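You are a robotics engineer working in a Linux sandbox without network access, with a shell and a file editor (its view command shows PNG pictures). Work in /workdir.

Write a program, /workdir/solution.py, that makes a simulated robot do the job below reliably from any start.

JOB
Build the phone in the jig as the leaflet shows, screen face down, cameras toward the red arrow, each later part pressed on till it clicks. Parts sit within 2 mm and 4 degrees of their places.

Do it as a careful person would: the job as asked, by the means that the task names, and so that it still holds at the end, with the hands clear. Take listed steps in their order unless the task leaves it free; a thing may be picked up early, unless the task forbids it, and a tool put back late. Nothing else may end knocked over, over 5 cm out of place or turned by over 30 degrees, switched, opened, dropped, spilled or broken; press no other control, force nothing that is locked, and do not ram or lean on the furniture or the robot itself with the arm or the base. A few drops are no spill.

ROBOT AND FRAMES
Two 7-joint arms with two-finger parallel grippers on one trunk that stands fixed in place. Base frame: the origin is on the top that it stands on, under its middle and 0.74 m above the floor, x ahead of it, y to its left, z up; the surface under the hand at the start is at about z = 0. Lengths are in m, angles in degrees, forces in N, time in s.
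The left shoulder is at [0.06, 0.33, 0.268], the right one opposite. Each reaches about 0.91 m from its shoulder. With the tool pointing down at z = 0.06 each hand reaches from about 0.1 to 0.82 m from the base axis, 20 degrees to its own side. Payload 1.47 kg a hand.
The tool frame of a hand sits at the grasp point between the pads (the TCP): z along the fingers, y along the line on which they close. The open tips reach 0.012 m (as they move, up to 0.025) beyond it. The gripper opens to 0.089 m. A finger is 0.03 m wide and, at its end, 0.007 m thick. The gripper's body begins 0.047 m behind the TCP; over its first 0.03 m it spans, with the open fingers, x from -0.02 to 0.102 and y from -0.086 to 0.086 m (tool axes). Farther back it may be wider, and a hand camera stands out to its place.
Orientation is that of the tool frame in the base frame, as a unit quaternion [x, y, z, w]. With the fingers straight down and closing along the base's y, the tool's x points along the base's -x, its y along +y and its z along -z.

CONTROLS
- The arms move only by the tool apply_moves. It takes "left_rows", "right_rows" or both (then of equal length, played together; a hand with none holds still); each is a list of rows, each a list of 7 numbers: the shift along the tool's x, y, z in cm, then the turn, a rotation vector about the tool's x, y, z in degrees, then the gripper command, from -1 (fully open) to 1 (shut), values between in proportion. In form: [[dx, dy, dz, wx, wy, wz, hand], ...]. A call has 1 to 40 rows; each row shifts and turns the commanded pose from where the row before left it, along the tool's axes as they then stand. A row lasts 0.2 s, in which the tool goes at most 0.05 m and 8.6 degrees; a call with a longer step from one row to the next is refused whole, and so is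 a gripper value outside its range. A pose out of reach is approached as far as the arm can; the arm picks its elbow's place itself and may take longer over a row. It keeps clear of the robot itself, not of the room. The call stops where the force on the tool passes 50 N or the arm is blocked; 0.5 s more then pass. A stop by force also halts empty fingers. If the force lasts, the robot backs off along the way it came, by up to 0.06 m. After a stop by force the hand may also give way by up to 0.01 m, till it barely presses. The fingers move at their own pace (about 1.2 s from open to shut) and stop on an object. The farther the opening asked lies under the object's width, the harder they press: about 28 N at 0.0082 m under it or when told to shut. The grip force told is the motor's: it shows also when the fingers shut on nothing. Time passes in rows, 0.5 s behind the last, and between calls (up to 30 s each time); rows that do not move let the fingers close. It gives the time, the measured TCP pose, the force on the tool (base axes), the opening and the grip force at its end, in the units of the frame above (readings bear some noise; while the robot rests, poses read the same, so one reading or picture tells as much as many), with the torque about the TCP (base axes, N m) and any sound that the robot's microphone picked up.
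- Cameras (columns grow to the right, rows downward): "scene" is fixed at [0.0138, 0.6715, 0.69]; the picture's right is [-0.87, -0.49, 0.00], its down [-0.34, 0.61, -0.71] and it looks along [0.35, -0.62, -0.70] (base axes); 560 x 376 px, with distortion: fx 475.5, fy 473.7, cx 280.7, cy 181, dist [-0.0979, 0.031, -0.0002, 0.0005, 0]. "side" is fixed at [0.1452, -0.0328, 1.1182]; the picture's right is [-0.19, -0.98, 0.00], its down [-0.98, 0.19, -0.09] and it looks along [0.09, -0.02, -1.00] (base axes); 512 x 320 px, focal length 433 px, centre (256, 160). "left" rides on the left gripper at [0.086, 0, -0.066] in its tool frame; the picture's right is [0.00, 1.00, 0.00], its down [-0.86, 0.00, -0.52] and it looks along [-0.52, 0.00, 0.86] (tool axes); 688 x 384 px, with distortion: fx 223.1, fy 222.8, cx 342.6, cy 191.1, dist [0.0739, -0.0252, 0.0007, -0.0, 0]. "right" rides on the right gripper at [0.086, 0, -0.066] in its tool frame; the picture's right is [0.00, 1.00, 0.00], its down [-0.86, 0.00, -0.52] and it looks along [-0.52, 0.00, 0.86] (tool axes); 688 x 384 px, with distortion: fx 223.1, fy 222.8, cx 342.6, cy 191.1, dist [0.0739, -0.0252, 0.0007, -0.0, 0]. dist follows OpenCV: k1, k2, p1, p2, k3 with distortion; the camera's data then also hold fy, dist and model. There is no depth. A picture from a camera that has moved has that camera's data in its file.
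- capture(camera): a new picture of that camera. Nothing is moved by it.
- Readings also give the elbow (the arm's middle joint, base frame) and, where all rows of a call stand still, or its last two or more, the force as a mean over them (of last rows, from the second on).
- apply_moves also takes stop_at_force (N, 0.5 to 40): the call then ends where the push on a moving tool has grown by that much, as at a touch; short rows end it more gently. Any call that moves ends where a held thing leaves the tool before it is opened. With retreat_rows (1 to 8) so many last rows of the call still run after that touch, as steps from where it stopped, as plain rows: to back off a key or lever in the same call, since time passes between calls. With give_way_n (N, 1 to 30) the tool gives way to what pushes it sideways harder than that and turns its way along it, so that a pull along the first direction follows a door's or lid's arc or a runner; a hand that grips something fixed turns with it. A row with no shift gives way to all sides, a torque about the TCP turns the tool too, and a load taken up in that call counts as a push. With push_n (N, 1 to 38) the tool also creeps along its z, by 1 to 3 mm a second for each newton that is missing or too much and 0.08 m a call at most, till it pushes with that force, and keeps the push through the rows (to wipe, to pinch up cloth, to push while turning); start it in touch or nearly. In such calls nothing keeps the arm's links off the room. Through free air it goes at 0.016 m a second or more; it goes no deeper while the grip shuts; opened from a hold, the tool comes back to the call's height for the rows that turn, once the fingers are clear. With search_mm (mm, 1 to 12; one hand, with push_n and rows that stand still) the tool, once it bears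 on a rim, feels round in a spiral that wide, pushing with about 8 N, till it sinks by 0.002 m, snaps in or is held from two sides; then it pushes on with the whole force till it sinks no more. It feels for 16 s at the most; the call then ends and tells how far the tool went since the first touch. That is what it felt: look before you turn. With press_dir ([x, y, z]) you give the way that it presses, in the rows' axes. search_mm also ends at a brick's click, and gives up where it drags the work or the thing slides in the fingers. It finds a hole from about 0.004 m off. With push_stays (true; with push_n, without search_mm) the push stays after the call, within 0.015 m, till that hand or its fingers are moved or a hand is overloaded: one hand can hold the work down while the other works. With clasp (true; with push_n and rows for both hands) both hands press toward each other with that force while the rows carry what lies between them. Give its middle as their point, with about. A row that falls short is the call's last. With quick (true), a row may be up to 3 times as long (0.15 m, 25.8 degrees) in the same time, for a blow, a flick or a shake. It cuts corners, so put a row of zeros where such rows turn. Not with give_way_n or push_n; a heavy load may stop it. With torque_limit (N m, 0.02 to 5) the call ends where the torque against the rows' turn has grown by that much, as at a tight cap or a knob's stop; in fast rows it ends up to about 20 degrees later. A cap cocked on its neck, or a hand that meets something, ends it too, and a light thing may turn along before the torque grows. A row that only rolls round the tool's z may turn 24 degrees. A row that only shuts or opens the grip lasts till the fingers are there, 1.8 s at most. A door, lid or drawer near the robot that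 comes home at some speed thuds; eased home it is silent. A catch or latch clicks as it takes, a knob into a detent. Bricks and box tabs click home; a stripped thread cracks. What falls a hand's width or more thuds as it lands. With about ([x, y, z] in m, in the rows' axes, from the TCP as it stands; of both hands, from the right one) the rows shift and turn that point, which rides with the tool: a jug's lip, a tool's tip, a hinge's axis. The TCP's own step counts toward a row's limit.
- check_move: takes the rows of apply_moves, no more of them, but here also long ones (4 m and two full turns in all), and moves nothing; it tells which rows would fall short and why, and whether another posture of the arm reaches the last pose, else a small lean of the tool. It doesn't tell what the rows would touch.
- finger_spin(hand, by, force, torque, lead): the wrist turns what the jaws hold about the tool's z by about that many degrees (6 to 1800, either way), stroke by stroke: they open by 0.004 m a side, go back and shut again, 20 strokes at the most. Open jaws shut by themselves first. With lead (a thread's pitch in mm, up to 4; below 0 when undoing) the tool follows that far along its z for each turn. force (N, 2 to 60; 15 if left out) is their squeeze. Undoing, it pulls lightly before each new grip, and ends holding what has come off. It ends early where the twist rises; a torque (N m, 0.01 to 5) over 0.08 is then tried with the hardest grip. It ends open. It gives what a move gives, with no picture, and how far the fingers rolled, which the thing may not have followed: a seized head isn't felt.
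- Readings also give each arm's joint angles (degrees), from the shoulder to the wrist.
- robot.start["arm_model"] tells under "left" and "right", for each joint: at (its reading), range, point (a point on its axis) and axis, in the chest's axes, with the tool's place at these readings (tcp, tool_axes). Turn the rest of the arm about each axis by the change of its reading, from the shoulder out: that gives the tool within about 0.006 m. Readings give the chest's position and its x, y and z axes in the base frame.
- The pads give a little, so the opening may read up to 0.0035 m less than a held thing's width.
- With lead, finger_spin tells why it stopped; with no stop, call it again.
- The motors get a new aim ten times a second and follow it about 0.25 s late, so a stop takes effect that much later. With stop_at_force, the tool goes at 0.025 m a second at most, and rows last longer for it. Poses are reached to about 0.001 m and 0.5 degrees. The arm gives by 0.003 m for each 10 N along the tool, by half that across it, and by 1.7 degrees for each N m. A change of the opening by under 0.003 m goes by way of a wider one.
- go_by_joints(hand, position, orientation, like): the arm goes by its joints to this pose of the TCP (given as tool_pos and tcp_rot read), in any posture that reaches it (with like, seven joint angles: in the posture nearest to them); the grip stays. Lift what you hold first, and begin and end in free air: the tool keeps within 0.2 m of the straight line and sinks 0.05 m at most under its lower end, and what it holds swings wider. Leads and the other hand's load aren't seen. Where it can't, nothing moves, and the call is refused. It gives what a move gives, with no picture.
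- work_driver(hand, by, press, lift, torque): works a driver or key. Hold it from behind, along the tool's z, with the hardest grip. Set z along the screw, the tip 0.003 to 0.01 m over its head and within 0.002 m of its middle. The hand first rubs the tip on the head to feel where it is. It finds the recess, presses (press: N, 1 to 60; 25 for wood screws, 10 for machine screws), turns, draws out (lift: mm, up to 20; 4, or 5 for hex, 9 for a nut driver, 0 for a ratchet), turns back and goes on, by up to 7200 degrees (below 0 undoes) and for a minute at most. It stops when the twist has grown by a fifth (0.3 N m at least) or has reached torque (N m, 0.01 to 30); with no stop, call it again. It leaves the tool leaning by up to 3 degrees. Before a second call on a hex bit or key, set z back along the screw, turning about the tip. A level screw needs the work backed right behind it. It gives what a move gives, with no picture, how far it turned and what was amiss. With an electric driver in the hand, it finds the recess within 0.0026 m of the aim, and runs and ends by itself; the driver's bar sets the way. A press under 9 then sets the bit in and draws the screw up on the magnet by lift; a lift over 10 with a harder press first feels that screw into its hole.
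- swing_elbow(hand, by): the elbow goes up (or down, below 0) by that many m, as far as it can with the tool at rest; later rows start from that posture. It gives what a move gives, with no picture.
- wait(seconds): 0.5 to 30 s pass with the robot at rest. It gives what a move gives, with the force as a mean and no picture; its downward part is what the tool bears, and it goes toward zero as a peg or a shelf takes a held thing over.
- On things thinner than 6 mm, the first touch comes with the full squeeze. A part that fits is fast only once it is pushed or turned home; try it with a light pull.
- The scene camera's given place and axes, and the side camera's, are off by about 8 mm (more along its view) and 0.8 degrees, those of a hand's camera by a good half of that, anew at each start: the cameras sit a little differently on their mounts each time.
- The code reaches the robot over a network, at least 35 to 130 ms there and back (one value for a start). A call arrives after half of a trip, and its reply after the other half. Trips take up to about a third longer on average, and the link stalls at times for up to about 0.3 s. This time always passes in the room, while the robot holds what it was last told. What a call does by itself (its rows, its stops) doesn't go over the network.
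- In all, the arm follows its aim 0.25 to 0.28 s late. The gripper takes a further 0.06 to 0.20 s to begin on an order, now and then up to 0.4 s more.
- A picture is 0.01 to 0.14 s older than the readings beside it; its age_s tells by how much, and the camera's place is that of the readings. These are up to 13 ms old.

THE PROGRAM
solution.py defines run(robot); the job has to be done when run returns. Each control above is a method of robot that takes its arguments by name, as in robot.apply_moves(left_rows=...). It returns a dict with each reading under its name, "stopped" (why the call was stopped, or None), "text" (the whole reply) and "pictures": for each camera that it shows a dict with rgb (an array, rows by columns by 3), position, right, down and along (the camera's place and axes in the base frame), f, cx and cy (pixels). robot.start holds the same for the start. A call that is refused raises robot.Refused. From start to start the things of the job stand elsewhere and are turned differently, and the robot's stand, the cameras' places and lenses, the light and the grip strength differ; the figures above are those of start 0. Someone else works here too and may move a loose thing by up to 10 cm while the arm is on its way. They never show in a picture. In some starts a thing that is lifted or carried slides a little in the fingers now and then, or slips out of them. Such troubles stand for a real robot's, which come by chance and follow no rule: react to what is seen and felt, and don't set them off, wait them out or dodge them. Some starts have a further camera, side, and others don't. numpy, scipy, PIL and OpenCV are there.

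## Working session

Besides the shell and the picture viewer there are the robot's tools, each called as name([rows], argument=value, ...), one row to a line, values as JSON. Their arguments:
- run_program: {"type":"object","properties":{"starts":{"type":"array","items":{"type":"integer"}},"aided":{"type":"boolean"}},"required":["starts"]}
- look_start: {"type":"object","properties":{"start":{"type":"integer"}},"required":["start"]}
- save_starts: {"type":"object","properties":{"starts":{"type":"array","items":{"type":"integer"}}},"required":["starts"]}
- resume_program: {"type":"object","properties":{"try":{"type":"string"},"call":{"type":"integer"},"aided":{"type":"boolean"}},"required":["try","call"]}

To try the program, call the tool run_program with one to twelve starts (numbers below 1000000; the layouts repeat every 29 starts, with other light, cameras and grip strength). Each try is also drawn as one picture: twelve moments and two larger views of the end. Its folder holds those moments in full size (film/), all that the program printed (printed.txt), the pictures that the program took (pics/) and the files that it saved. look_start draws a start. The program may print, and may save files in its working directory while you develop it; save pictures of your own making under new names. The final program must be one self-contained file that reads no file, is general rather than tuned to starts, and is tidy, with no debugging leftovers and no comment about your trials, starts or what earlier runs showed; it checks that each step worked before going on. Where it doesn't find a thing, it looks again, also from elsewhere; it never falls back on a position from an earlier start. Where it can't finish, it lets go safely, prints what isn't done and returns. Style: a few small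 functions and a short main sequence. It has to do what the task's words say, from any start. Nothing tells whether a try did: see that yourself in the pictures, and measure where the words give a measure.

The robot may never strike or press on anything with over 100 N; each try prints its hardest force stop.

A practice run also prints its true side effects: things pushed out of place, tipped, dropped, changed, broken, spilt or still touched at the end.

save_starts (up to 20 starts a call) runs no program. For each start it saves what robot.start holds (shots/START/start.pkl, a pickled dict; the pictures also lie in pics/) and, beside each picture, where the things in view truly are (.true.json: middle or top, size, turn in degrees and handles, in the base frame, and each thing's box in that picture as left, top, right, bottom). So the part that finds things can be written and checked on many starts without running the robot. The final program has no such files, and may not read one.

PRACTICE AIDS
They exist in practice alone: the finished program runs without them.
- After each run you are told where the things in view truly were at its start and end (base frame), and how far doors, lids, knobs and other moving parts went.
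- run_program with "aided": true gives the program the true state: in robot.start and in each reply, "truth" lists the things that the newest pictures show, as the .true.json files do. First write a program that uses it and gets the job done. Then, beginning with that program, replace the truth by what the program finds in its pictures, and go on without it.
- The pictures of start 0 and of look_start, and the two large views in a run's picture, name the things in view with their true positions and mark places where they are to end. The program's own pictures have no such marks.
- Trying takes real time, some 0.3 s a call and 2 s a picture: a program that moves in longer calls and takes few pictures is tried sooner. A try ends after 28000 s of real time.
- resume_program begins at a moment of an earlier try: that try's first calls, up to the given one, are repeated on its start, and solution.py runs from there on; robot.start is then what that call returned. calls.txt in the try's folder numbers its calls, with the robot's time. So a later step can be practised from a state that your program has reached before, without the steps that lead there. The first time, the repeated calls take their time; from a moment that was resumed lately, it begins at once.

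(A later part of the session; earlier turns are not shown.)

```bash
cd /workdir && cat src/f_hands.py
```

```text
# ---------------------------------------------------------------- choosing a grip

@dataclass
class Hold:
    """A way to take a part. The frame, given in the part, lies between the finger corners with its z up."""
    frame: np.ndarray
    width: float
    lean: float
    tipping: float = 0  # how far the part is to be tipped over as it is put down
    skew: float = 0  # how far the pads are from square with its sides
    play: float = 7  # how much wider the fingers are opened

    @property
    def tool(self):
        return self.frame @ hand(0, 0, 0, 0, self.lean) @ pose(15, 0, -tip_depth(self.width))

    @property
    def opening(self):
        return self.width + self.play + self.skew / 4

    def fingers(self):
        """Points on the open fingertips, in the part."""
        ys = np.outer((1, -1), (self.width / 2 + 0.7, self.opening / 2 + 3.5, self.opening / 2 + 7.5)).ravel()
        outline = [(x, 0) for x in range(-15, 16, 3)] + [(-15, -z) for z in range(3, 22, 3)]
        return apply(self.tool, [(x, y, tip_depth(self.width) + z) for (x, z), y in product(outline, ys)])


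def holds(found):
    """The ways to take the part as it lies. A skewed or off-centre grip only serves to move it."""
    part, T = found.part, found.T
    up = np.round(levelled(T)[0][2, :3])
    ahead = np.array([1, 0, 0] if up[2] else [0, 0, -1])  # a part on its side shows its underside that way
    base = pose(*part.model.middle)
    base[:3, :3] = np.array([ahead, np.cross(up, ahead), up]).T
    size = np.abs(base[:3, :3].T) @ part.model.size
    base = base @ pose(z=-size[2] / 2)
    for angle in range(0, 360, 30 if part.symmetry > 4 and up[2] else 90):
        depth, width = size[:2] if angle % 180 == 0 else size[1::-1]
        if width > 70 or angle % 180 and (part.waist if found.upright else part.legged):
            continue
        if found.upright:
            for skew, lean in product((0, 15, -15) if part.symmetry <= 4 else (0,), (30, 18, 45, 60, 68)):
                yield Hold(pose(*part.grip, angle + skew), part.waist or width, lean, skew=abs(skew))
            if depth > 15 and not part.waist:
                yield from (Hold(pose(*part.grip, angle) @ pose(min(depth / 2 - 5, 18)), width, lean) for lean in (45, 60))
            continue
        yield from (Hold(base @ pose(0, 0, size[2] / 2 - low, angle), width, lean) for lean, low in ((30, 1.2), (45, 1.2), (31, 0.1)))
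        if up[2]:
            hanging = depth - max(2, depth / 5)
            overhang = min(np.degrees(np.arcsin(min(hanging / 30, 1))), 20 + hanging / 2, 35)
            if 62 + overhang > 92 - np.degrees(np.arctan(size[2] / depth)):
                offset = hanging - depth / 2 if part.symmetry <= 4 else -0.3  # a round part is only held across its middle
                yield Hold(base @ pose(yaw=angle) @ pose(offset, 0, 0.5), width, 62, -62 - overhang)
        elif angle == 0:
            yield Hold(base @ pose(depth / 2 + 0.3, 0, min(size[2] - 4.5, size[2] / 2 - 1.2 if part.symmetry > 4 else 99)), width, 3, 57)


def neighbours(bench, found):
    """The loose parts that lie close to this one."""
    near = [examine(spot.part, found.views, spot.centre) for spot in bench.waiting(but=found.part)
            if norm((spot.outline - found.centre)[:, :2], axis=1).min() < min(found.part.length, 60) / 2 + 18]
    return [other for other in near if other.score > FAIR and other.apart(found) > 4]


def clear_spots(bench, found, radius):
    """Places on the bare table to put the part down."""
    free = bench.free
    for other in bench.waiting(but=found.part):
        free = np.minimum(free, norm((MAP - other.centre)[..., :2], axis=2) - other.part.length / 2)
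    reach = np.min([norm(MAP - base, axis=2) for base in BASES.values()], 0)
    merit = np.minimum(free, radius) - norm(MAP - found.centre, axis=2) / 25 - np.abs(reach - 330) / 15
    for _ in range(4):
        spot = MAP[np.unravel_index(np.argmax(merit), merit.shape)]
        merit = merit - 99 * (norm(MAP - spot, axis=2) < 80)
        yield spot


def on_table(found, hold, spot, heading):
    """The pose of the part as it is let go at the spot."""
    T = pose(yaw=heading) @ turn(y=hold.tipping) @ inv(hold.frame)
    lowest = apply(T, np.vstack([found.part.model.points, hold.fingers()]))[:, 2].min()
    return pose(*(spot - apply(T, found.part.model.middle))[:2], -lowest) @ T


def awkwardness(bench, found, hold, others):
    """What speaks against a hold: things under the fingers, or a hand that comes too near the table."""
    fingers, tool = apply(found.T, hold.fingers()), found.T @ hold.tool
    floor = found.outline[:, 2].min()
    things = bench.standing(found.views[0].arm) + [(other.part.model, other.T) for other in others]
    buried = max(floor - fingers[:, 2].min() - 1, *(overlap(fingers, *thing) for thing in things))
    frame = levelled(found.T @ hold.frame)[0]
    strips = [plane(raised(frame, 2) @ pose(-2, side * (hold.opening / 2 + 5)), (8, 14), 1) for side in (1, -1)]
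    clutter = max(roughness(found.views, strip)[1:-1, 1:-1].max() for strip in strips)
    low = fingers[(fingers[:, 2] < 6.5) & (np.abs(apply(inv(tool), fingers)[:, 1]) > hold.opening / 2)]
    off_table = np.sum(~np.any([view.sees_table(low) for view in found.views], 0)) * (floor < 2)
    belly = apply(tool, HULL[1:, :3]) - HULL[1:, 3:] * [0, 0, 1]
    headroom = belly[:, 2].min()
    cramped = (any(bench.free[norm((MAP - point)[..., :2], axis=2) < 25].min(initial=1) == 0 for point in belly if point[2] < 17)
               or max(overlap(belly, *thing) for thing in things) > 5 or hold.tipping < 0 and in_the_way(bench, found.outline))
    return (min(8 * buried, 12) + buried + min(20 * clutter, 4) + min(2 * off_table, 10) + 20 * cramped
            + max(0, 12 - headroom) + (7 - hold.play) / 2 + hold.skew / 5 + abs(hold.lean - 30) / 30 + 10 * tool[2, 1] ** 2)


def fitting_seats(bench, arm, part, hold):
    """The poses in which the part can go into the phone with this hold."""
    if hold.lean > 50 or hold.frame[2, 2] < 0.9 or norm(hold.frame[:3, 3] - part.grip) > 0.1:
        return []
    return [seat for seat in bench.seats(part, arm) if abs(wrap(2 * (yaw_of(inv(arm.jig) @ seat @ hold.frame) - part.across))) < 10]


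def starts(bench, found, others, failed, to_seat):
    """The ways to pick the part up, as (cost, arm, hold, seats), the best first."""
    options = []
    for way in holds(found):
        cost, hold = min(((awkwardness(bench, found, hold, others), hold) for hold in (way, replace(way, play=4))), key=first)
        tool = found.T @ hold.tool
        cost += 6 * sum(distance(tool, T) < 8 and angle_between(tool, T) < 20 for T in failed)
        for rank, arm in enumerate(bench.nearest(found.centre) if cost < (12 if others and to_seat else 40) else ()):
            seats = fitting_seats(bench, arm, found.part, hold) if to_seat else []
            options.append((cost + 2 * rank + arm.strain(tool) + (0 if seats else 2 if hold.tipping else 9), arm, hold, seats))
    return sorted(options, key=first)


def endings(found, spots, arm, hold, seats):
    """The three best poses to leave the part in, as (cost, pose, whether that is its seat)."""
    part, options = found.part, [(arm.strain(seat @ hold.tool), seat, True) for seat in seats]
    tipping_next = [way.tool for way in holds(found) if way.tipping and not hold.tipping][:4]
    for (order, spot), heading in product(enumerate(spots), range(0, 360, 45)):
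        end = on_table(found, hold, spot, heading)
        askew = abs(wrap(part.symmetry * (yaw_of(end) - yaw_of(arm.jig)))) / part.symmetry / 30 * found.upright
        next_move = min((arm.strain(end @ tool) for tool in tipping_next), default=askew)
        options.append((9 * bool(seats) + order + next_move + arm.strain(end @ hold.tool), end, False))
    return sorted(options, key=first)[:3]


def moves(bench, found, ways):
    """The moves that begin in these ways, as (cost, arm, hold, end, seated), the best first."""
    spots = list(clear_spots(bench, found, found.part.length / 2 + 35 if found.upright else 110))
    for k in range(0, len(ways), 30):
        yield from sorted(((cost + extra, arm, hold, end, seated) for cost, arm, hold, seats in ways[k:k + 30]
                           for extra, end, seated in endings(found, spots, arm, hold, seats)), key=first)


def plan(bench, found, others, failed, to_seat):
    """The best move that an arm can make, as (arm, hold, pose of the part at the end, whether that is its seat):
    into the phone, else tipped toward upright or as it is onto the bare table."""
    refused = set()
    for cost, arm, hold, end, seated in moves(bench, found, starts(bench, found, others, failed, to_seat)):
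        if (arm, id(hold)) not in refused and cost < 80:
            bench.use(arm).straighten()
            pick, put = found.T @ hold.tool, end @ hold.tool
            there = arm.route(arm.T, arm.wrist, arm.above(pick, 16)) + [pick]
            onward = arm.route(arm.above(pick, 20), wrap(arm.wrist_after(arm.T, arm.wrist, pick)), raised(put, 20)) + [put]
            if not arm.can_reach(there):
                refused.add((arm, id(hold)))
            elif arm.can_reach(there + onward):
                note('plan', found.part.name, arm.side, cost, 'lean', hold.lean, hold.tipping, hold.skew, 'headings', yaw_of(pick), yaw_of(put), seated, len(refused), 'crowd', arm.room.crowding(pick))
                return arm, hold, end, seated
    return None


# ---------------------------------------------------------------- taking and putting

TIME_LIMIT = 4200  # seconds
ATTEMPTS = 16  # moves with one part
NUDGES = [(0, -0.5), (0, 0.5), (0, 0), (-0.6, 0), (0.6, 0), (0, 0), (0, -1), (0, 1), *product((-0.6, 0.6), repeat=2)]


def holding(arm, hold):
    return arm.squeeze > 4 and -3.6 < arm.width - hold.width < 2.5 + hold.skew / 5


def still_there(found, view):
    """Whether the picture shows the part where it was found, by its painting or else by its edges."""
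    part = found.part
    _, (patch,) = fit(part.model, [view], found.T, [1e-3] * 6, ((1, 1.2, 1),))
    note('before grip', likeness(found.T, patch), found.score, found.centre, truth=found.part.name)
    if likeness(found.T, patch) > 0.15:
        return True
    sheet = Sheet([view], pose(*found.centre[:2], found.centre[2] + part.model.size[2] / 2), (2 * part.length,) * 2, 0.6 * part.grain)
    note('edges', [(spot.apart(found), spot.score) for spot in match(part, [sheet], 1)])
    return any(spot.apart(found) < 2.5 and spot.score > 0.3 for spot in match(part, [sheet], 1)[:1])


def take(arm, found, hold):
    """Picks the part up and returns the pose of the tool in the part."""
    arm.opening, top = hold.opening, found.outline[:, 2].max() - apply(found.T, hold.frame[:3, 3])[2]
    if not arm.go(arm.above(found.T @ hold.tool, top + 14)):
        raise Trouble('the hand did not get to the part')
    found = refined(found, found.views + [arm.shoot()])
    if not still_there(found, found.views[-1]):
        raise Trouble('the part is no longer there')
    goal = found.T @ hold.tool
    arm.settle(arm.above(goal, top + 2), 0.8, 1.5)
    arm.move(goal, step=2, stop_at_force=1.5)
    if not arm.stopped:
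        arm.settle(goal, 0.8, 0.35)
    elif arm.over(goal) > max(1.1, top - 2.2):
        note('blocked', arm.T[:3, 3] - goal[:3, 3])
        raise Trouble('the fingers met something')
    arm.grip(max(0, hold.width - 5))
    grasp = squared(inv(found.T) @ arm.T, hold)
    note('gripped', arm.T[:3, 3] - goal[:3, 3], arm.width, arm.squeeze)
    if not holding(arm, hold):
        arm.grip(hold.opening)
        raise Trouble('the grip missed')
    arm.rise(20)
    if not holding(arm, hold):
        raise Trouble('the part slipped out as it was lifted')
    return grasp


def squared(grasp, hold):
    """The pads centre the part and square it to themselves."""
    slip = untwist(inv(hold.tool) @ grasp) * [1, 0, 1, 0, 1, 0]
    return hold.tool @ twist(slip)


def carry(bench, arm, part, hold, grasp, end):
    """Brings the part over its goal, and tells whether the arm got there."""
    goal = raised(end @ grasp, part.model.size[2] + 12)
    for _ in range(2):
        arrived = arm.go(goal)
        bench.expect(part, pose(*(arm.T @ inv(grasp))[:2, 3], 6), surely=True)
        if not holding(arm, hold):
            note('carry', arrived, arm.width, arm.squeeze, arm.stopped)
            raise Trouble('the part was lost on the way')
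        if arrived:
            return True
        arm.straighten(0)
    return False


def set_down(bench, arm, part, grasp, end):
    arm.move(raised(end @ grasp, 5), step=10)
    arm.feel_down(12, step=1.5)
    note('set down', (arm.T @ inv(grasp))[:3, 3] - end[:3, 3])
    arm.grip(arm.width + 4)
    arm.rise(12)
    bench.expect(part, end, surely=True)


def put_back(bench, arm, found, hold, grasp):
    if not carry(bench, arm, found.part, hold, grasp, found.T):
        raise Trouble('the arm is stuck')
    set_down(bench, arm, found.part, grasp, found.T)


def let_go(arm):
    """Opens the fingers while they give way, since a small sideways push pops a latch,
    and then wider, so that they take no rim along."""
    arm.opening = arm.width + 4
    arm.push_down(2, rows=2, give_way_n=2)
    arm.rise(2)
    arm.grip(arm.width + 8)
    arm.rise(12)


def seen_grasp(arm, part, hold, grasp):
    """The grasp as a picture shows it, if the part has slid in the fingers."""
    held, (patch,) = fit(part.model, [arm.shoot()], arm.T @ inv(grasp), [1.5, 1.5, 0.3, 1, 1, 1])
    seen = squared(inv(held) @ arm.T, hold)
    note('in hand', likeness(held, patch), untwist(inv(arm.T @ inv(grasp)) @ held)[:3], np.degrees(untwist(inv(arm.T @ inv(grasp)) @ held)[3:]), arm.width, truth=part.name)
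    return seen if likeness(held, patch) > 0.3 and distance(inv(seen), inv(grasp)) > 0.8 else grasp


def push_home(bench, arm, heard):
    """Pushes down, gently and then firmly, till there is a new sound or the hand gets no deeper."""
    for force in (3, 5):
        for _ in range(5):
            before = arm.T
            if len(bench.sounds) == heard:
                arm.push_down(force)
                note('push', force, arm.T[:3, 3] - before[:3, 3], arm.load, bench.sounds[heard:])
            if arm.over(before) > -1:
                break


def feel_in(bench, arm, part, goal):
    """Sinks to the goal and, if the part comes down on a rim, feels round for its pocket."""
    heard = len(bench.sounds)
    arm.feel_down(arm.over(goal) + 2)
    note('touch', (arm.T - goal)[:3, 3] @ arm.jig[:3, :3], bench.sounds[heard:])
    if part is not SCREEN:
        push_home(bench, arm, heard)
    if part.pocket and len(bench.sounds) == heard and arm.over(goal) > 0.2:
        arm.push_down(3, search_mm=2)
        note('search', (arm.T - goal)[:3, 3] @ arm.jig[:3, :3], bench.sounds[heard:], arm.stopped, arm.width)


def dab_in(bench, arm, goal):
    """Lowers a large part at one spot after another till it goes in, since dragging it would pop latches."""
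    heard, height = len(bench.sounds), arm.over(goal)
    for count, nudge in enumerate(NUDGES):
        if len(bench.sounds) > heard:
            break
        arm.feel_down(height + 2)
        note('touch', (arm.T - goal)[:3, 3] @ arm.jig[:3, :3], bench.sounds[heard:], count)
        if arm.over(goal) < 5 or count > 5:
            push_home(bench, arm, heard)
        if 'snap' in bench.sounds[heard:] and arm.over(goal) < 5 or len(bench.sounds) == heard and arm.over(goal) < 0.6:
            return True
        arm.rise(height - arm.over(goal))
        arm.settle(pose(*arm.jig[:3, :3] @ [*nudge, height]) @ goal, 0.6, 1)
    return False


def insert(bench, arm, part, hold, grasp, seat):
    """Puts the part into its place, and tells whether it was let go there."""
    goal = seat @ seen_grasp(arm, part, hold, grasp)
    arm.settle(raised(goal, max(3, 0.9 * part.model.size[2]) + 3 * (part.length > 60)), 0.45, 1)
    bench.expect(part, seat)
    if not holding(arm, hold):
        raise Trouble('the part was lost over its place')
    if part.hover:
        arm.settle(raised(goal, part.hover), 0.35, 0.3)
        note('hover', (arm.T - goal)[:3, 3] @ arm.jig[:3, :3], bench.slack(), arm.load)
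        arm.grip(arm.width + 4)
        arm.rise(14)
        return True
    if part.length < 30 or part is SCREEN or not part.pocket:
        feel_in(bench, arm, part, goal)
    elif not dab_in(bench, arm, goal):
        return False
    let_go(arm)
    return True


def touch(arm, point, heading):
    """Brings the corners of the shut fingers down on the point, with this heading or else another."""
    goals = [pose(*point, heading + angle) @ Hold(pose(), 0, 30).tool for angle in (0, 180, 90, 270)]
    arm.opening = 0
    goal = next((goal for goal in sorted(goals, key=lambda goal: arm.strain(goal) > 6) if arm.go(raised(goal, 17))), None)
    if goal is None:
        raise Trouble('the hand did not get over the part')
    arm.grip(0)
    arm.settle(raised(goal, 5), 1, 1)
    arm.feel_down(10)
    note('press', arm.T[:3, 3] - goal[:3, 3], arm.sounds.count('snap') - arm.sounds.count('pop'))


def press(bench, arm, part):
    """Presses on the middle of the part till it clicks."""
    seat, snaps = bench.seats(part, arm)[0], bench.snaps()
    top = max(overlap(seat[None, :3, 3], *thing) for thing in bench.standing(arm) + [(part.model, seat)])
    note('to press', part.name)
    touch(arm, raised(seat, top)[:3, 3], yaw_of(arm.T))
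    for force in (3, 5):
        if bench.snaps() == snaps:
            arm.push_down(force)
            note('pressed', force, bench.slack())
    arm.rise(17)


def fasten(bench, arm):
    """Latches again whatever has popped: the newest part, one that it sits on, or one beside it."""
    stack = bench.built[-1:]
    for part in bench.built[:0:-1]:
        offset = np.subtract(stack[-1].seat, part.seat)
        if offset[2] > 0 and all(np.abs(offset[:2]) < part.model.size[:2] / 2):
            stack.append(part)
    beside = sorted((part for part in bench.built[1:] if part not in stack), key=lambda part: norm(np.subtract(part.seat, stack[0].seat)))
    for part in (stack[1:] + stack[:1] + beside) * 2:
        if bench.slack() > 0:
            press(bench, arm, part)
    if bench.slack() > 0:
        raise Trouble(f'a latch came open as the {stack[0].name} went in')


def lies_in_place(arm, part, seat, tolerance):
    arm.opening = FULL_WIDTH
    arm.rise(55)
    arm.grip(FULL_WIDTH)
    T, (patch,) = fit(part.model, [arm.shoot()], seat, [2, 2, 0.3, 1, 1, 5])
    error = norm(apply(T, part.model.points) - apply(seat, part.model.points), axis=1).max()
    note('in place', likeness(T, patch), error, truth=part.name)
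    return likeness(T, patch) > 0.2 and error < tolerance


def handle(bench, found, failed, to_seat=True):
    """Makes one move with the part, or with another that is in its way. Returns the arm that put it into the phone."""
    part, others = found.part, neighbours(bench, found)
    move = None if any(overlap(found.outline, other.part.model, other.T) > 3 and other.centre[2] > found.centre[2] + 2 for other in others) \
        else plan(bench, found, others, failed, to_seat)
    if not move:
        if not others or not to_seat:
            raise Trouble(f'no grip was found for the {part.name}')
        handle(bench, locate(bench, min(others, key=lambda other: norm(other.centre - found.centre)).part), failed, to_seat=False)
        return None
    arm, hold, end, seated = move
    failed.append(found.T @ hold.tool)
    bench.vacated.append(found)
    grasp = take(bench.use(arm), found, hold)
    arrived, snaps = carry(bench, arm, part, hold, grasp, end), bench.snaps()
    if arrived and not seated:
        return set_down(bench, arm, part, grasp, end)
    if not arrived or not insert(bench, arm, part, hold, grasp, end):
        put_back(bench, arm, found, hold, grasp)
        return fasten(bench, arm)
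    if part is SCREEN:
        return arm if lies_in_place(arm, part, end, 2.5) else None
    if bench.snaps() == snaps:
        press(bench, arm, part)
    if bench.snaps() > snaps:
        return arm
    if part.two_faced and lies_in_place(arm, part, end, 1.7):
        bench.expect(part, part.flipped(end))
    return None


def recover(bench):
    """Sets down whatever a hand still holds and lifts it clear."""
    for arm in bench.arms:
        if not arm.parked:
            if arm.squeeze > 4 and arm.width > 3:
                arm.feel_down(arm.T[2, 3] - 20, step=3)
                arm.grip(arm.width + 6)
            arm.rise(25)


def persist(bench, part, *steps):
    """Finds the part and tries the steps on it by turns, till one succeeds."""
    failed = []
    for step in (steps * ATTEMPTS)[:ATTEMPTS]:
        if max(arm.time for arm in bench.arms) > TIME_LIMIT:
            raise Trouble('the time is up')
        for arm in bench.arms:
            arm.opening = FULL_WIDTH
        found = locate(bench, part, failed)
        try:
            result = step(bench, found, failed)
            if result:
                return result
        except Trouble as trouble:
            note('TROUBLE', trouble)
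            recover(bench)
    raise Trouble(f'the {part.name} could not be handled')


def in_the_way(bench, points):
    """Whether any of the points lies where the phone or the fingers that build it will be."""
    x, y, z = np.abs(apply(inv(bench.arms[0].jig), points)).T
    return np.any((x < 68) & (y < 35 + 10 * (x < 25)) & (z > 13.5))


def move_aside(bench, found, failed):
    return not in_the_way(bench, found.outline) or handle(bench, found, failed, to_seat=False)


def drag_inward(bench, found, failed):
    """Slides a part on the jig's bed away from the stops, with the shut fingers on its top."""
    arm = bench.nearest(found.centre)[0]
    if not covers(Sighting(SCREEN, arm.jig, 1), found.centre):
        return move_aside(bench, found, failed)
    inward = arm.jig[:3, :2] @ np.sign(apply(inv(arm.jig), found.centre)[:2]) * -0.7
    touch(bench.use(arm), 2 * found.centre - found.foot + 4 * inward, np.degrees(np.arctan2(inward[1], inward[0])) + 90)
    arm.push_down(3, shift=18 * inward)
    note('dragged', found.centre, truth=found.part.name)
    arm.rise(17)
    return bench.expect(found.part, pose(*12 * inward) @ found.T)


def clear_jig(bench):
    """Moves loose parts out of the jig: those known to lie there, then whatever else shows on its plain bed."""
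    for spot in bench.waiting():
        if in_the_way(bench, spot.outline + [0, 0, 20]):
            persist(bench, spot.part, move_aside, drag_inward)
    bed = plane(raised(bench.arms[0].jig, 15), (50, 114), 1)
    for _ in range(4):
        edges = blur(np.float32(roughness(bench.look_round(bed[25, 57], 50), bed)), 3)
        note('bed', edges.max())
        if edges.max() < 0.04:
            return
        point = bed[np.unravel_index(np.argmax(edges), edges.shape)]
        views = bench.look_round(point, 30)
        found = likeliest(examine(part, views, point) for part in PARTS if part.length < 60)[0]
        note('in the bed', found.part.name, found.score, found.centre, truth=found.part.name)
        if found.score > FAIR:
            bench.expect(found.part, found.T)
            persist(bench, found.part, move_aside, drag_inward)


def measure_chassis(bench):
    """The chassis latches where it is put, and the later parts have to go by it."""
    views = bench.look_round(apply(bench.arms[0].jig, CHASSIS.seat), 45)
    seat = bench.seats(CHASSIS, views[0].arm)[0]
    T, patches = fit(CHASSIS.model, [view for view in views if view.arm is views[0].arm], seat, [2, 2, 0.1, 0.1, 0.1, 3])
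    note('chassis', (inv(seat) @ T)[:2, 3], yaw_of(inv(seat) @ T), [likeness(T, patch) for patch in patches], truth=CHASSIS.name)
    if np.mean([likeness(T, patch) for patch in patches]) > FAIR:
        bench.offset = pose(*(inv(seat) @ T)[:2, 3], 0, yaw_of(inv(seat) @ T))


def install(bench, part):
    arm = persist(bench, part, handle)
    bench.built.append(part)
    fasten(bench, arm)
    if part is CHASSIS:
        measure_chassis(bench)


def prepare(bench):
    find_jig(bench)
    for arm in bench.arms[::-1]:
        calibrate(bench, arm)
    survey(bench)
    clear_jig(bench)


def run(robot):
    bench = Bench(robot)
    try:
        prepare(bench)
        for part in PARTS:
            install(bench, part)
    except Trouble as trouble:
        print(f'Stopped: {trouble}. Not built in:', ', '.join(part.name for part in PARTS if part not in bench.built) or 'nothing')
        recover(bench)
    for arm in bench.arms:
        arm.park()
```

```bash
cd /workdir && cat src/c_parts.py src/d_arm.py
```

```text
# ---------------------------------------------------------------- the parts

CORNERS = list(product((1, -1), (1, -1)))
JIG_MODEL = Model(box(0, 0, 175.4, 95.5, 0, 5.9, 'slate', 6), (np.array([(-70.5, 0), (-85.1, 11), (-85.1, -11)]), 5.9, 5.9, 'red'),
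            box(0, 0, 133.1, 67.4, 5.9, 14, 'cream'), *[disc(a * 77.8, b * 37.8, 5.8, 5.9, 7, 'silver') for a, b in CORNERS],
            *[box(a * 64.2, b * 23.3, 3.9, 19.8, 14, 18.3, 'cream stop') for a, b in CORNERS],
            *[box(a * 56.3, b * 31.3, 19.8, 3.9, 14, 18.3, 'cream stop') for a, b in CORNERS])


def rim(x, y, length, width, bottom, top, colour):
    """The four walls round a pocket."""
    return ([box(x + a * (length / 2 + 0.7), y, 0.7, width + 2.1, bottom, top, colour) for a in (1, -1)]
            + [box(x, y + a * (width / 2 + 0.7), length + 0.7, 0.7, bottom, top, colour) for a in (1, -1)])


def brackets(x, length):
    """The four corners round a bay of the chassis."""
    return [wall for a, b in CORNERS for wall in (box(x + a * (length / 2 + 0.7), b * 21.5, 0.7, 7, 1.2, 2.8, 'black'),
                                                  box(x + a * (length / 2 - 2.5), b * 24.7, 7, 0.7, 1.2, 2.8, 'black'))]


def plated(length, width, height, colour, *patches, radius=0):
    """A block with patches (x, y, length, width, colour) printed on top."""
    return [box(0, 0, length, width, 0, height, colour, radius), *[box(*patch[:4], height, height, patch[4]) for patch in patches]]


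def underside(x, y, length, width, colour, level=0):
    return box(x, y, length, width, level, level - 0.01, colour)


def cover(length, height, leg, *patches):
    return [*[box(0, side * 25.8, leg, 1.2, 0, height - 1.3, 'navy leg') for side in (1, -1)],
            box(0, 0, length, 52.9, height - 1.3, height, 'navy', 4), *[box(*patch[:4], height, height, patch[4]) for patch in patches]]


CHASSIS_POCKETS = [(-52.9, 16.5, 10, 8), (-53, 0, 8, 13), (-52.9, -16.5, 8, 8),
                   (48.2, 17.3, 18, 13), (48.8, 0, 20, 15), (48.2, -17, 9.6, 9.6)]
BOARD_POCKETS = [(-7.5, 14.9, 13, 13), (8.4, 14.9, 11, 11), (0, -1.7, 27.4, 13.2), (0, -16.5, 22, 11)]
MODELS = {
    'jig': JIG_MODEL,
    'touch screen': Model(*plated(124, 58, 2.6, 'orange', (-14.9, 0, 74, 43.9, 'dark'), (47.1, 0, 26, 18, 'yellow'),
                                  (43.8, 0, 8, 12, 'dark'), radius=7.2), disc(-52.8, -16.5, 6, 2.6, 2.6, 'dark')),
    'phone chassis': Model(*plated(120.8, 54.8, 1.2, 'grey', *[(*pocket, 'steel') for pocket in CHASSIS_POCKETS],
                                   (-29.2, 0, 32, 48, 'steel'), (12.7, 0, 46, 48, 'steel bay'), radius=6),
                           *[wall for pocket in CHASSIS_POCKETS for wall in rim(*pocket, 1.2, 2.8, 'black')],
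                           *brackets(-29.2, 32), *brackets(12.7, 46)),
    'selfie camera': Model(*plated(7.8, 7.8, 4.6, 'orange', (0, 0, 3.8, 3.8, 'dark'))),
    'earpiece': Model(*plated(7.5, 12.5, 4.1, 'silver', (0, 0, 3.8, 9.6, 'dark'))),
    'headphone socket': Model(*plated(9.9, 7.9, 4.9, 'white', (3.1, 0, 2.8, 5.7, 'orange'))),
    'port board': Model(*plated(19.7, 15, 1.5, 'green'), box(5.5, 0, 7.8, 8.2, 1.5, 4.1, 'silver'), box(-5.4, 0, 3.7, 9.7, 1.5, 3.1, 'black')),
    'vibration motor': Model(disc(0, 0, 9.4, 0, 4, 'gold')),
    'loudspeaker': Model(*plated(17.6, 12.5, 4.5, 'black', (0, 0, 13, 8.5, 'silver'))),
    'mainboard': Model(*plated(31.7, 47.8, 2.5, 'green', *[(*pocket, 'moss') for pocket in BOARD_POCKETS],
                               *[(x, y, 0.63 * length, 0.63 * width, 'dark') for x, y, length, width in BOARD_POCKETS]),
                       *[wall for pocket in BOARD_POCKETS for wall in rim(*pocket, 2.5, 3.9, 'silver')],
                       underside(0, 0, 31.3, 47.4, 'foil')),
    'zoom camera': Model(*plated(10.8, 10.8, 4, 'blue'), disc(0, 0, 7, 4, 4.9, 'lens')),
    'wide camera': Model(*plated(12.7, 12.7, 4.1, 'silver'), disc(0, 0, 9.7, 4.1, 4.9, 'lens')),
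    'card reader': Model(*plated(21.6, 10.7, 3.1, 'black', (5, 0, 8.7, 8.3, 'gold'), (-5, 0, 8.7, 8.3, 'gold'))),
    'chip shield': Model(*plated(27.1, 13, 3.1, 'silver', *[(x, y, 1, 1, 'dark') for x in (-9, -3, 3, 9) for y in (-3, 3)], radius=1)),
    'pouch battery': Model(*plated(45.5, 47.7, 5.3, 'dark', (-19.9, 0, 5.7, 47.7, 'yellow')), underside(-19.9, 0, 5.7, 47.7, 'yellow')),
    'speaker cover': Model(*cover(21, 6.3, 14, (0, 0, 10, 30, 'silver'))),
    'board cover': Model(*cover(45.9, 7, 36, (6.1, 15, 29.1, 14.4, 'window'), (-2, -10, 30, 20, 'silver')),
                         underside(6.1, 15, 29.1, 14.4, 'window', 5.7)),
    'back shell': Model(*plated(123.5, 57.6, 10.7, 'jade', (-29.2, 14.9, 30.5, 16, 'window'), radius=7.2)),
    'camera bezel': Model(*plated(34.7, 19.7, 3, 'black', radius=3.6), *[disc(x, 0, 11, 3, 3.7, 'silver') for x in (-8, 8)],
                          *[disc(x, 0, 9.3, 3.7, 3.7, 'lens') for x in (-8, 8)]),
}

COLOURS = {  # per cent of the brightness round about
    'black': (30, 30, 30), 'dark': (47, 46, 44), 'lens': (28, 29, 31), 'slate': (42, 45, 48), 'steel': (78, 80, 79),
    'steel bay': (100, 101, 98), 'grey': (119, 121, 116), 'silver': (112, 114, 110), 'white': (137, 135, 123),
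    'cream': (106, 104, 92), 'cream stop': (106, 104, 92), 'red': (95, 36, 34), 'orange': (125, 85, 52),
    'yellow': (188, 150, 70), 'gold': (115, 98, 47), 'green': (50, 79, 58), 'moss': (50, 70, 54), 'jade': (52, 102, 89),
    'blue': (27, 51, 89), 'navy': (38, 45, 69), 'navy leg': (38, 45, 69), 'foil': (100, 100, 94)}
LEVELS = (0, 6, 13.2)  # the table, the parts boards and the blocks on them
UPRIGHT, UPSIDE_DOWN, ON_SIDE, ON_END = (0, 0), (180, 0), (0, 90), (90, 0)


@dataclass(eq=False)
class Part:
    name: str
    seat: tuple  # where the middle of its underside goes, in the jig's frame
    symmetry: int  # how many turns about its z look alike
    across: int  # 0 if the fingers close along the jig's y as it goes in, 90 if along x
    grip: tuple  # where the finger corners hold it
    waist: float = 0  # its width there, if that is not its whole width
    hover: float = 0  # how far over its seat it is let go, if the fingers have no room lower down
    pocket: bool = True  # False if it goes onto a flat face
    two_faced: bool = False  # its underside looks like its top
    labelled: bool = False  # but for some print
    legged: bool = False  # it is a thin plate on two legs

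    def __post_init__(self):
        self.model = MODELS[self.name]
        self.length = self.model.size.max()
        self.grain = 1 if self.length < 19 else 1.6 if self.length < 60 else 2.4 if self.length < 150 else 4
        self.softness = 1.2 if self.length > 30 else 0.5  # large parts glint
        tipped = [ON_SIDE] + [UPSIDE_DOWN] * (not self.two_faced) + [ON_END] * (self.symmetry < 4)
        self.attitudes = [UPRIGHT] + tipped * int(self.length < 60)
        self.usual_attitudes = self.attitudes if self.length < 18 else [UPRIGHT]

    def flipped(self, T):
        return T @ pose(z=self.model.size[2]) @ turn(x=180)


PARTS = [  # in the order of the leaflet
    Part('touch screen', (0, 0, 14), 1, 0, (0, 0, 0.4)),
    Part('phone chassis', (0, 0, 16.6), 1, 0, (0, 0, -0.9), pocket=False),
    Part('selfie camera', (-52.9, -16.5, 17.8), 4, 90, (0, 0, 2)),
    Part('earpiece', (-53, 0, 17.8), 2, 90, (0, 0, 1.8)),
    Part('headphone socket', (-52.9, 16.5, 17.8), 1, 90, (0, 0, 2)),
    Part('port board', (48.8, 0, 17.8), 1, 0, (5, 0, 2), waist=8.2),
    Part('vibration motor', (48.2, -17, 17.8), 12, 90, (0, 0, 1.7), two_faced=True),
    Part('loudspeaker', (48.2, 17.3, 17.8), 2, 90, (0, 0, 2)),
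    Part('mainboard', (-29.2, 0, 17.8), 1, 0, (0, 0, 0.4)),
    Part('zoom camera', (-20.8, 14.9, 20.3), 4, 0, (0, 0, 2)),
    Part('wide camera', (-36.7, 14.9, 20.3), 4, 0, (0, 0, 2)),
    Part('card reader', (-29.2, -16.5, 20.3), 2, 0, (0, 0, 1.4)),
    Part('chip shield', (-29.2, -1.7, 20.3), 2, 90, (0, 0, 1.45), hover=1.7, two_faced=True),
    Part('pouch battery', (12.7, 0, 17.8), 1, 0, (0, 0, 1.5), two_faced=True, labelled=True),
    Part('speaker cover', (48.5, 0, 17.8), 2, 0, (0, 0, 2), legged=True),
    Part('board cover', (-35.4, 0, 17.8), 1, 0, (0, 0, 2), legged=True),
    Part('back shell', (0, 0, 16.6), 1, 0, (0, 0, 4)),
    Part('camera bezel', (-29.2, 14.9, 27.3), 2, 0, (0, 0, 0.7), pocket=False),
]
SCREEN, CHASSIS, JIG = *PARTS[:2], Part('jig', (0, 0, 0), 1, 0, ())

# ---------------------------------------------------------------- arms

BASES = {'left': np.array([60., 330, 0]), 'right': np.array([60., -330, 0])}
POLE = np.zeros(3)
FULL_WIDTH = 88.8
CARRY_HEIGHT = 100
TO_WRIST = pose(z=-250)
HULL = np.array([(0, 0, -10, 30), (0, 50, -60, 36), (0, -50, -60, 36), (0, 0, -75, 42), (50, 0, -80, 25),
                 (90, 0, -78, 28), (0, 0, -125, 48), (0, 0, -185, 55), (0, 0, -250, 60)], float)


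class Room:
    """The space that the hands may use, as a map of distances to what stands up from the table."""
    LOW, CELL = np.array([-300., -800, 0]), 10
    CELLS = (115, 160, 50)

    def __init__(self, safe_x, views=()):
        self.safe_x = safe_x
        grid = np.stack(np.indices(self.CELLS, np.float32), -1) * self.CELL + self.LOW
        x, z = grid[..., 0], grid[..., 2]
        free = (x < safe_x + 20 + z / 2) & (x < safe_x + 300) | (z > 290) & (x < safe_x + 300)
        for view in views:
            free[~free] = np.concatenate([view.sees_table(some) for some in np.array_split(grid[~free], 6)])
        free |= free[..., :1]  # nothing hangs over the bare table
        for k in range(22, -1, -1):  # the leaflets lean back, by one cell in two
            free[:-1, :, k] |= free[1:, :, k + 2]
        for centre, radius in ((BASES['left'], 45), (BASES['right'], 45), (POLE, 45)):
            free &= norm((grid - centre)[..., :2], axis=-1) > radius
        self.gaps = np.float32(ndimage.distance_transform_edt(free) - ndimage.distance_transform_edt(~free) + ~free) * self.CELL

    def gap(self, points):
        return ndimage.map_coordinates(self.gaps, ((points - self.LOW) / self.CELL).T, order=1, mode='nearest')

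    def crowding(self, T):
        """How far the hand at T lacks a margin of 20 mm."""
        return max(0, np.max(HULL[:, 3] + 20 - self.gap(apply(T, HULL[:, :3]))))


class Arm:
    def __init__(self, robot, side, room, sounds):
        self.robot, self.side, self.room, self.sounds = robot, side, room, sounds
        self.base, self.sign = BASES[side], np.sign(BASES[side][1])
        self.mount, self.blur, self.cast, self.jig = CAMERA, 0.8, np.ones(3), None
        self.read(robot.start)
        self.aim, self.opening, self.parked = self.T, FULL_WIDTH, False

    def call(self, control, **arguments):
        try:
            reply = getattr(self.robot, control)(**arguments)
        except self.robot.Refused as refusal:
            raise Trouble(f'{control} was refused: {refusal}') from refusal
        self.sounds += re.findall('snap|pop', ' '.join(re.findall('^heard.*', reply['text'], re.M)))
        return reply

    def read(self, reply):
        value = lambda name: reply[f'{self.side}_{name}']
        self.T = twist(np.r_[np.array(value('tool_pos')) * 1000, Rotation.from_quat(value('tcp_rot')).as_rotvec()])
        self.width, self.squeeze = value('grip_width') * 1000, value('gripper_force')
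        self.shoulder, *_, self.wrist = np.array(value('joint angles')) * self.sign
        self.load, self.time = norm(value('force')), reply['time']
        self.stopped = bool(reply['stopped']) or 'out of reach' in reply['text']

    def rows(self, poses, step=45, most_turn=8):
        """The rows through the poses, and the aim that they leave after the robot's rounding."""
        rows, aim = [], self.aim
        for goal in poses:
            start, shift, spin = aim, goal[:3, 3] - aim[:3, 3], untwist(inv(aim) @ goal)[3:]
            count = int(max(1, np.ceil(norm(shift) / step), np.ceil(np.degrees(norm(spin)) / most_turn)))
            for share in np.arange(1, count + 1) / count:
                v = untwist(inv(aim) @ pose(*shift * share) @ start @ twist([0, 0, 0, *spin * share]))
                row = np.r_[np.round(v[:3] / 10, 2), np.round(np.degrees(v[3:]), 1)]
                aim = aim @ twist(np.r_[row[:3] * 10, np.radians(row[3:])])
                rows.append([*row.tolist(), float(np.clip(1 - 2 * self.opening / FULL_WIDTH, -1, 1))])
        return rows, aim

    def move(self, *poses, step=45, **options):
        rows, self.aim = self.rows(poses, step)
        for k in range(0, len(rows), 40):
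            reply = self.call('apply_moves', **{f'{self.side}_rows': rows[k:k + 40]}, **options)
            self.read(reply)
            if self.stopped or 'commanded pose' in reply['text']:
                self.aim = moved_to(self.aim, self.T[:3, 3]) if "row's line" in reply['text'] else self.T
                return

    def at(self, goal):
        return distance(self.T, goal) < 4 and angle_between(self.T, goal) < 3

    def over(self, goal):
        return self.T[2, 3] - goal[2, 3]

    def grip(self, opening):
        self.opening = opening
        self.move(self.aim, self.aim)

    def settle(self, goal, sideways, upward):
        """Goes to the goal and corrects what is left, till it is within these bounds."""
        self.move(goal, goal, step=8)
        for gain in (0.6, 0.4) + (0.3,) * 8:
            error = self.T[:3, 3] - goal[:3, 3]
            if norm(error[:2]) < sideways and abs(error[2]) < upward or self.stopped or self.load > 5:
                break
            self.aim = pose(*gain * error) @ goal
            self.move(goal, goal)

    def feel_down(self, depth, step=1):
        """Sinks till it touches something, and tells whether it did."""
        self.move(raised(self.aim, -depth), step=step, stop_at_force=1.5)
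        return self.stopped

    def push_down(self, force, rows=3, shift=(0, 0), **options):
        self.move(*[pose(*shift) @ self.aim] * rows, step=2, push_n=force, press_dir=(-self.T[2, :3]).tolist(), **options)
        self.aim = self.T if 'give_way_n' in options else moved_to(self.aim, self.T[:3, 3])

    def above(self, T, height):
        """The pose raised; close to the arm's base it has to draw back as well."""
        radius, azimuth = self.polar(T)
        return pose(*height * (np.clip((160 - radius) / 40, 0, 0.8) * unit(azimuth) + [0, 0, 1])) @ T

    def rise(self, height):
        self.move(self.above(self.aim, min(height, 6)), self.above(self.aim, height), step=20)

    def can_reach(self, poses):
        rows, _ = self.rows(poses, 2000, 100)
        return 'fall short' not in self.call('check_move', **{f'{self.side}_rows': rows})['text']

    def polar(self, T):
        x, y, _ = T[:3, 3] - self.base
        return np.hypot(x, y), np.degrees(np.arctan2(y, x))

    def free_spot(self, radius, azimuth):
        """The nearest place where the upright hand can turn freely."""
        spot = self.base + max(radius, 260) * unit(azimuth)
        for centre, least in ((POLE, 200), *((base, 200) for base in BASES.values())):
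            spot = centre + (spot - centre) * max(1, least / norm(spot - centre))
        return np.array([min(spot[0], self.room.safe_x), spot[1], 0])

    def wrist_after(self, start, wrist, goal):
        return wrist + wrap(yaw_of(goal) - yaw_of(start)) - (self.polar(goal)[1] - self.polar(start)[1])

    def route(self, start, wrist, goal):
        """The poses from start to goal: straight if they are near, else upright over the free zone."""
        spin = wrap(yaw_of(goal) - yaw_of(start))
        unwound = wrap(self.wrist_after(start, wrist, goal)) - self.wrist_after(start, wrist, goal)
        if distance(start, goal) < 170 and angle_between(start, goal) < 50 and abs(unwound) < 1:
            return [goal]
        legs = []
        for T in (start, goal):
            high = self.above(T, max(0, CARRY_HEIGHT - T[2, 3]))
            upright = hand(*self.free_spot(*self.polar(T))[:2], high[2, 3], yaw_of(T))
            legs.append([high, moved_to(high, (high + upright)[:3, 3] / 2), upright])
        a, b = (np.array([*self.polar(leg[2]), leg[2][2, 3]]) for leg in legs)
        count = int(max(abs(spin + unwound), 2 * abs(b[1] - a[1])) / 70) + 1
        across = [hand(*self.free_spot(*(a + (b - a) * share)[:2])[:2], (a + (b - a) * share)[2],
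                       yaw_of(start) + (spin + unwound) * share) for share in np.arange(1, count) / count]
        return legs[0] + across + legs[1][::-1] + [goal]

    def strain(self, goal):
        """How much a pose is to be avoided: obstacles, the arm's own base, a wrist near its stop or out of reach."""
        radius, azimuth = self.polar(goal)
        outward, stretch, crowding = goal[:3, 2] @ unit(azimuth), self.polar(goal @ TO_WRIST)[0], self.room.crowding(goal)
        return (max(crowding / 3, crowding - 16) + max(0, 30 - abs(wrap(yaw_of(goal) - azimuth))) / 10
                + 8 * max(0, outward - 0.2) + max(0, 185 + 55 * outward - radius) / 4 + max(0, abs(azimuth) - 105) / 2
                + max(0, stretch - 650) / 40 + max(0, stretch - 720) / 2)

    def go(self, goal):
        """Travels to the goal, if it is in reach; where room is short it feels its way."""
        route = self.route(self.T, self.wrist, goal)
        if not self.can_reach(route):
            return False
        self.parked = False
        for tight, poses in groupby(route, lambda T: self.room.crowding(T) > 20):
            self.move(*poses, **{'stop_at_force': 8} if tight else {})
            if self.stopped:
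                return self.at(goal)
        if not self.at(goal):
            self.move(*[goal] * 4)
            if distance(self.T, goal) < 20 and not self.at(goal):
                self.settle(goal, 2.5, 2.5)
        return self.at(goal)

    def straighten(self, drift=45):
        """Turning the hand lets the joints drift toward their stops; this brings back the plain posture."""
        if self.parked or abs(wrap(self.shoulder + self.polar(self.T @ TO_WRIST)[1])) < drift:
            return
        radius, azimuth = self.polar(self.T)
        spot = hand(*self.free_spot(min(radius, 400), azimuth)[:2], max(self.T[2, 3], 160), yaw_of(self.T))
        self.move(self.above(self.T, max(0, CARRY_HEIGHT - self.T[2, 3])), spot)
        azimuth = self.polar(spot)[1]
        wrist = np.clip(wrap(yaw_of(spot) - azimuth + 180), -155, 155)
        goal = hand(*spot[:3, 3], azimuth + wrist - 180)
        with suppress(Trouble):
            self.read(self.call('go_by_joints', hand=self.side, position=(goal[:3, 3] / 1000).tolist(),
                                orientation=Rotation.from_matrix(goal[:3, :3]).as_quat().tolist(),
                                like=[-azimuth * self.sign, 0, 0, 120, 0, 70, wrist * self.sign]))
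            self.aim = goal if self.at(goal) else self.T
            note('straightened', self.side, self.shoulder + azimuth, self.at(goal))

    def park(self):
        outward = 65 * self.sign
        for drift, turns in product((45, 0), (90, -90, 180)):
            self.straighten(drift)
            heading = outward + turns * np.sign(wrap(yaw_of(self.T) - self.polar(self.T)[1]))
            self.parked = self.parked or self.go(hand(*(self.base + 400 * unit(outward))[:2], 320, heading))

    def shoot(self):
        return View(self.call('capture', camera=self.side)['pictures'][self.side], self)

    def look(self, target, height, earlier=(), leans=(0, 15, 31), headings=range(0, 360, 30), slants=(0, 22, 35)):
        """A picture of the target with the fingertips that far above it, from another side than the earlier ones."""
        self.straighten()
        options = []
        for heading, lean, slant, side in product(headings, leans, slants, range(0, 360, 45)):
            if slant == 0 and side:
                continue
            camera = hand(0, 0, 0, heading, lean) @ self.mount
            above = height + 28 + camera[2, 3]
            eye = target + above * (np.tan(np.radians(slant)) * unit(side) + [0, 0, 1])
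            camera = moved_to(camera, eye)
            x, y, z = apply(inv(camera), target)
            if abs(x) > 0.8 * z or not -0.6 * z < y < 0.15 * z:
                continue
            goal, sight = camera @ inv(self.mount), (eye - target) / norm(eye - target)
            sameness = sum(max(0, sight @ view.sight(target) - 0.75) for view in earlier)
            travel = abs(wrap(self.wrist_after(self.T, self.wrist, goal)) - self.wrist)
            if self.room.crowding(goal) < 15 and abs(self.polar(goal)[1]) < 130:
                options.append((self.strain(goal) + slant / 40 + z / 50 + travel / 90 + 20 * sameness, goal))
        options.sort(key=first)
        for _, goal in options[:6] + options[6:100:6]:
            if self.go(goal):
                return self.shoot()
        return None
```

```bash
cd /workdir && for s in 92 95; do echo "=========== $s"; awk '/== built board cover/{f=1} f' runs/034_start$s/log.txt | cut -c1-170 | head -60; done
```

```text
=========== 92
1014/140 == built board cover cpu 139 t 1553.30
1016/140 straightened right 0.63 True
1022/142 examined back shell 2 0.68 [468.9 -202.1 11.5] 164.76 5.25 False T[ 469 -202   11] y165.0 t5 z[ 0 23]
1024/142 plan back shell right 4.00 lean 30 0 0 headings -15.24 91.67 True 0 crowd 0
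1027/143 before grip 0.60 0.82 [468.9 -202.1 11.5] T[ 469 -202   11] y165.0 t5 z[ 0 23]
1033/143 gripped [-0.5 -0.0 0.3] 58.00 16.10
1038/144 in hand 0.22 [-0.9 0.2 -0.1] [0.4 4.0 -0.5] 58.00 T[313  77  42] y-89.0 t0 z[36 48]
1050/144 touch [-0.3 0.9 8.2] [] 0
1058/144 touch [-0.7 -0.5 7.5] [] 1
1064/144 touch [0.1 1.4 8.2] [] 2
1068/144 touch [-0.0 -0.5 8.4] [] 3
1071/144 touch [0.1 -0.3 8.0] [] 4
1075/144 touch [0.5 -0.6 8.5] [] 5
1084/144 touch [-0.3 -0.4 7.7] [] 6
1085/144 push 3 [0.3 0.1 -1.9] 2.28 []
1086/144 push 3 [-0.1 0.2 -1.0] 3.79 []
1087/144 push 3 [0.0 0.0 0.0] 4.29 []
1088/144 push 5 [0.1 0.0 -0.1] 4.89 []
1099/144 set down [1.2 2.2 3.0]
1101/144 to press phone chassis
1107/144 press [-0.9 -0.3 0.5] 14
1108/144 pressed 3 1
1109/144 pressed 5 1
1110/144 to press board cover
1116/144 press [0.7 0.6 0.8] 15
1123/146 examined back shell 2 1.00 [467.5 -199.8 11.3] 164.92 4.73 True T[ 468 -200   11] y165.0 t5 z[ 0 23]
1125/146 plan back shell right 4.88 lean 18 0 0 headings 164.92 -88.33 True 0 crowd 0
1128/147 before grip 0.67 1.03 [467.7 -199.8 11.4] T[ 468 -200   11] y165.0 t5 z[ 0 23]
1145/147 gripped [0.8 0.4 -0.6] 57.80 16.50
1146/147 TROUBLE the part slipped out as it was lifted
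1153/149 examined back shell 2 0.87 [468.2 -199.1 10.9] 164.61 5.55 True T[ 468 -199   11] y165.0 t5 z[ 0 23]
1157/149 plan back shell left 9.00 lean 45 0 0 headings 164.61 -88.44 True 0 crowd 0
1163/150 before grip 0.60 0.89 [468.3 -199.1 10.9] T[ 468 -199   11] y165.0 t5 z[ 0 23]
1168/150 gripped [0.0 -0.4 0.4] 57.90 16.00
1173/151 in hand 0.24 [-0.4 0.0 0.2] [0.0 0.4 0.4] 57.90 T[314  79  46] y-88.0 t1 z[40 52]
1182/151 touch [-0.8 -0.7 1.4] [] 0
1183/151 push 3 [0.0 -0.1 -0.2] 4.72 []
1184/151 push 5 [-0.1 -0.2 0.0] 6.11 []
1190/151 touch [-0.2 0.2 8.2] [] 1
1193/151 touch [-0.1 0.6 8.2] [] 2
1201/151 touch [-0.0 0.1 2.0] [] 3
1202/151 push 3 [0.6 0.1 -1.0] 5.45 []
1203/151 push 3 [0.0 -0.1 0.2] 1.04 []
1204/151 push 5 [0.0 -0.1 -0.2] 3.81 []
1210/151 touch [-0.3 -0.5 1.2] [] 4
1211/151 push 3 [0.2 0.5 0.0] 3.71 []
1212/151 push 5 [0.0 -0.1 -0.1] 2.89 []
1216/151 touch [0.9 -1.3 9.4] [] 5
1220/151 touch [0.3 0.5 6.8] [] 6
1221/151 push 3 [0.2 -0.3 -1.6] 3.57 []
1222/151 push 3 [0.3 -0.1 -0.9] 3.44 []
1223/151 push 5 [-0.4 0.7 -2.3] 3.91 []
1224/151 push 5 [0.3 -0.3 -0.5] 4.61 []
1236/151 set down [1.5 -1.6 -0.2]
1238/151 to press phone chassis
1245/151 press [-1.0 0.4 0.4] 14
1246/151 pressed 3 1
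1247/151 pressed 5 1
1248/151 to press board cover
1256/151 press [0.7 1.2 0.7] 15
=========== 95
877/107 == built board cover cpu 124 t 1292.60
883/109 examined back shell 2 0.74 [354.2 -36.7 9.9] 59.60 4.12 False T[354 -37  10] y59.0 t4 z[ 0 21]
885/109 plan back shell right 3.07 lean 18 0 0 headings -120.40 90.12 True 0 crowd 0
888/110 before grip 0.39 0.76 [354.2 -36.7 9.9] T[354 -37  10] y59.0 t4 z[ 0 21]
895/110 gripped [0.1 -0.4 0.3] 57.90 16.30
899/111 in hand 0.54 [0.3 0.7 0.8] [4.1 -2.0 -0.8] 57.90 T[214  81  46] y-90.0 t0 z[40 51]
911/111 touch [-0.7 0.3 9.8] [] 0
914/111 touch [-0.7 -0.5 9.8] [] 1
917/111 touch [1.2 0.5 8.5] [] 2
920/111 touch [-0.6 -0.6 10.0] [] 3
923/111 touch [-0.6 0.5 9.8] [] 4
926/111 touch [0.5 -0.2 9.4] [] 5
933/111 touch [0.0 0.1 9.2] [] 6
934/111 push 3 [0.1 0.3 -0.4] 3.00 []
935/111 push 5 [0.3 0.3 -0.2] 5.79 []
941/111 touch [-0.1 -1.7 8.9] [] 7
942/111 push 3 [0.1 0.0 -0.3] 2.71 []
943/111 push 5 [-0.1 0.3 -0.7] 3.34 []
947/111 touch [0.9 1.5 9.2] [] 8
948/111 push 3 [-0.3 1.0 0.0] 4.68 []
949/111 push 5 [0.0 0.1 0.0] 5.79 []
953/111 touch [0.0 -0.5 8.8] [] 9
954/111 push 3 [0.1 0.7 -1.6] 4.62 []
955/111 push 3 [0.0 0.0 0.0] 3.83 []
956/111 push 5 [0.0 0.1 -0.4] 4.42 []
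960/111 touch [-0.6 0.6 10.8] [pop] 10
966/111 set down [1.2 -1.2 1.2]
968/111 to press phone chassis
974/111 press [0.4 0.5 0.5] 14
975/111 pressed 3 1
976/111 pressed 5 1
977/111 to press board cover
983/111 press [0.2 -0.5 0.0] 15
990/113 examined back shell 2 0.96 [354.1 -37.9 10.1] 59.38 4.19 True T[354 -38  10] y59.0 t4 z[ 0 21]
992/113 plan back shell right 6.45 lean 45 0 0 headings -120.62 90.12 True 0 crowd 0
995/114 before grip 0.46 0.89 [354.1 -37.9 10.2] T[354 -38  10] y59.0 t4 z[ 0 21]
999/114 gripped [0.2 -0.2 0.1] 58.10 16.20
1003/114 straightened right -0.63 True
1006/115 in hand 0.50 [0.2 -0.0 0.2] [-0.9 -1.4 -0.7] 58.10 T[213  80  44] y-90.0 t0 z[38 50]
1018/115 touch [0.4 0.3 8.7] [] 0
1025/115 touch [-1.3 -0.4 7.9] [] 1
1030/115 touch [0.5 0.5 8.8] [] 2
1034/115 touch [0.8 -0.4 8.4] [] 3
1037/115 touch [-0.7 0.2 8.7] [] 4
1042/115 touch [0.0 0.1 8.4] [] 5
1045/115 touch [0.1 0.1 8.7] [] 6
1046/115 push 3 [0.0 -0.1 -1.4] 0.88 []
1047/115 push 3 [-0.3 0.3 -2.0] 2.46 []
1048/115 push 3 [0.0 0.2 -0.5] 1.44 []
1049/115 push 5 [0.1 0.2 -2.6] 1.62 []
1050/115 push 5 [0.1 -0.1 -0.5] 4.45 []
1057/115 touch [-0.1 -0.7 7.3] [] 7
1058/115 push 3 [0.1 -0.2 -1.2] 2.46 []
1059/115 push 3 [0.2 -0.2 -0.9] 2.10 []
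1060/115 push 5 [0.1 0.2 -0.5] 4.26 []
1064/115 touch [-0.1 0.7 11.5] [] 8
1065/115 push 3 [0.0 -0.1 -2.2] 2.17 []
1066/115 push 3 [0.2 -0.1 -1.0] 2.58 []
1067/115 push 3 [0.0 0.1 0.1] 1.98 []
1068/115 push 5 [0.1 0.2 -0.3] 4.62 []
```

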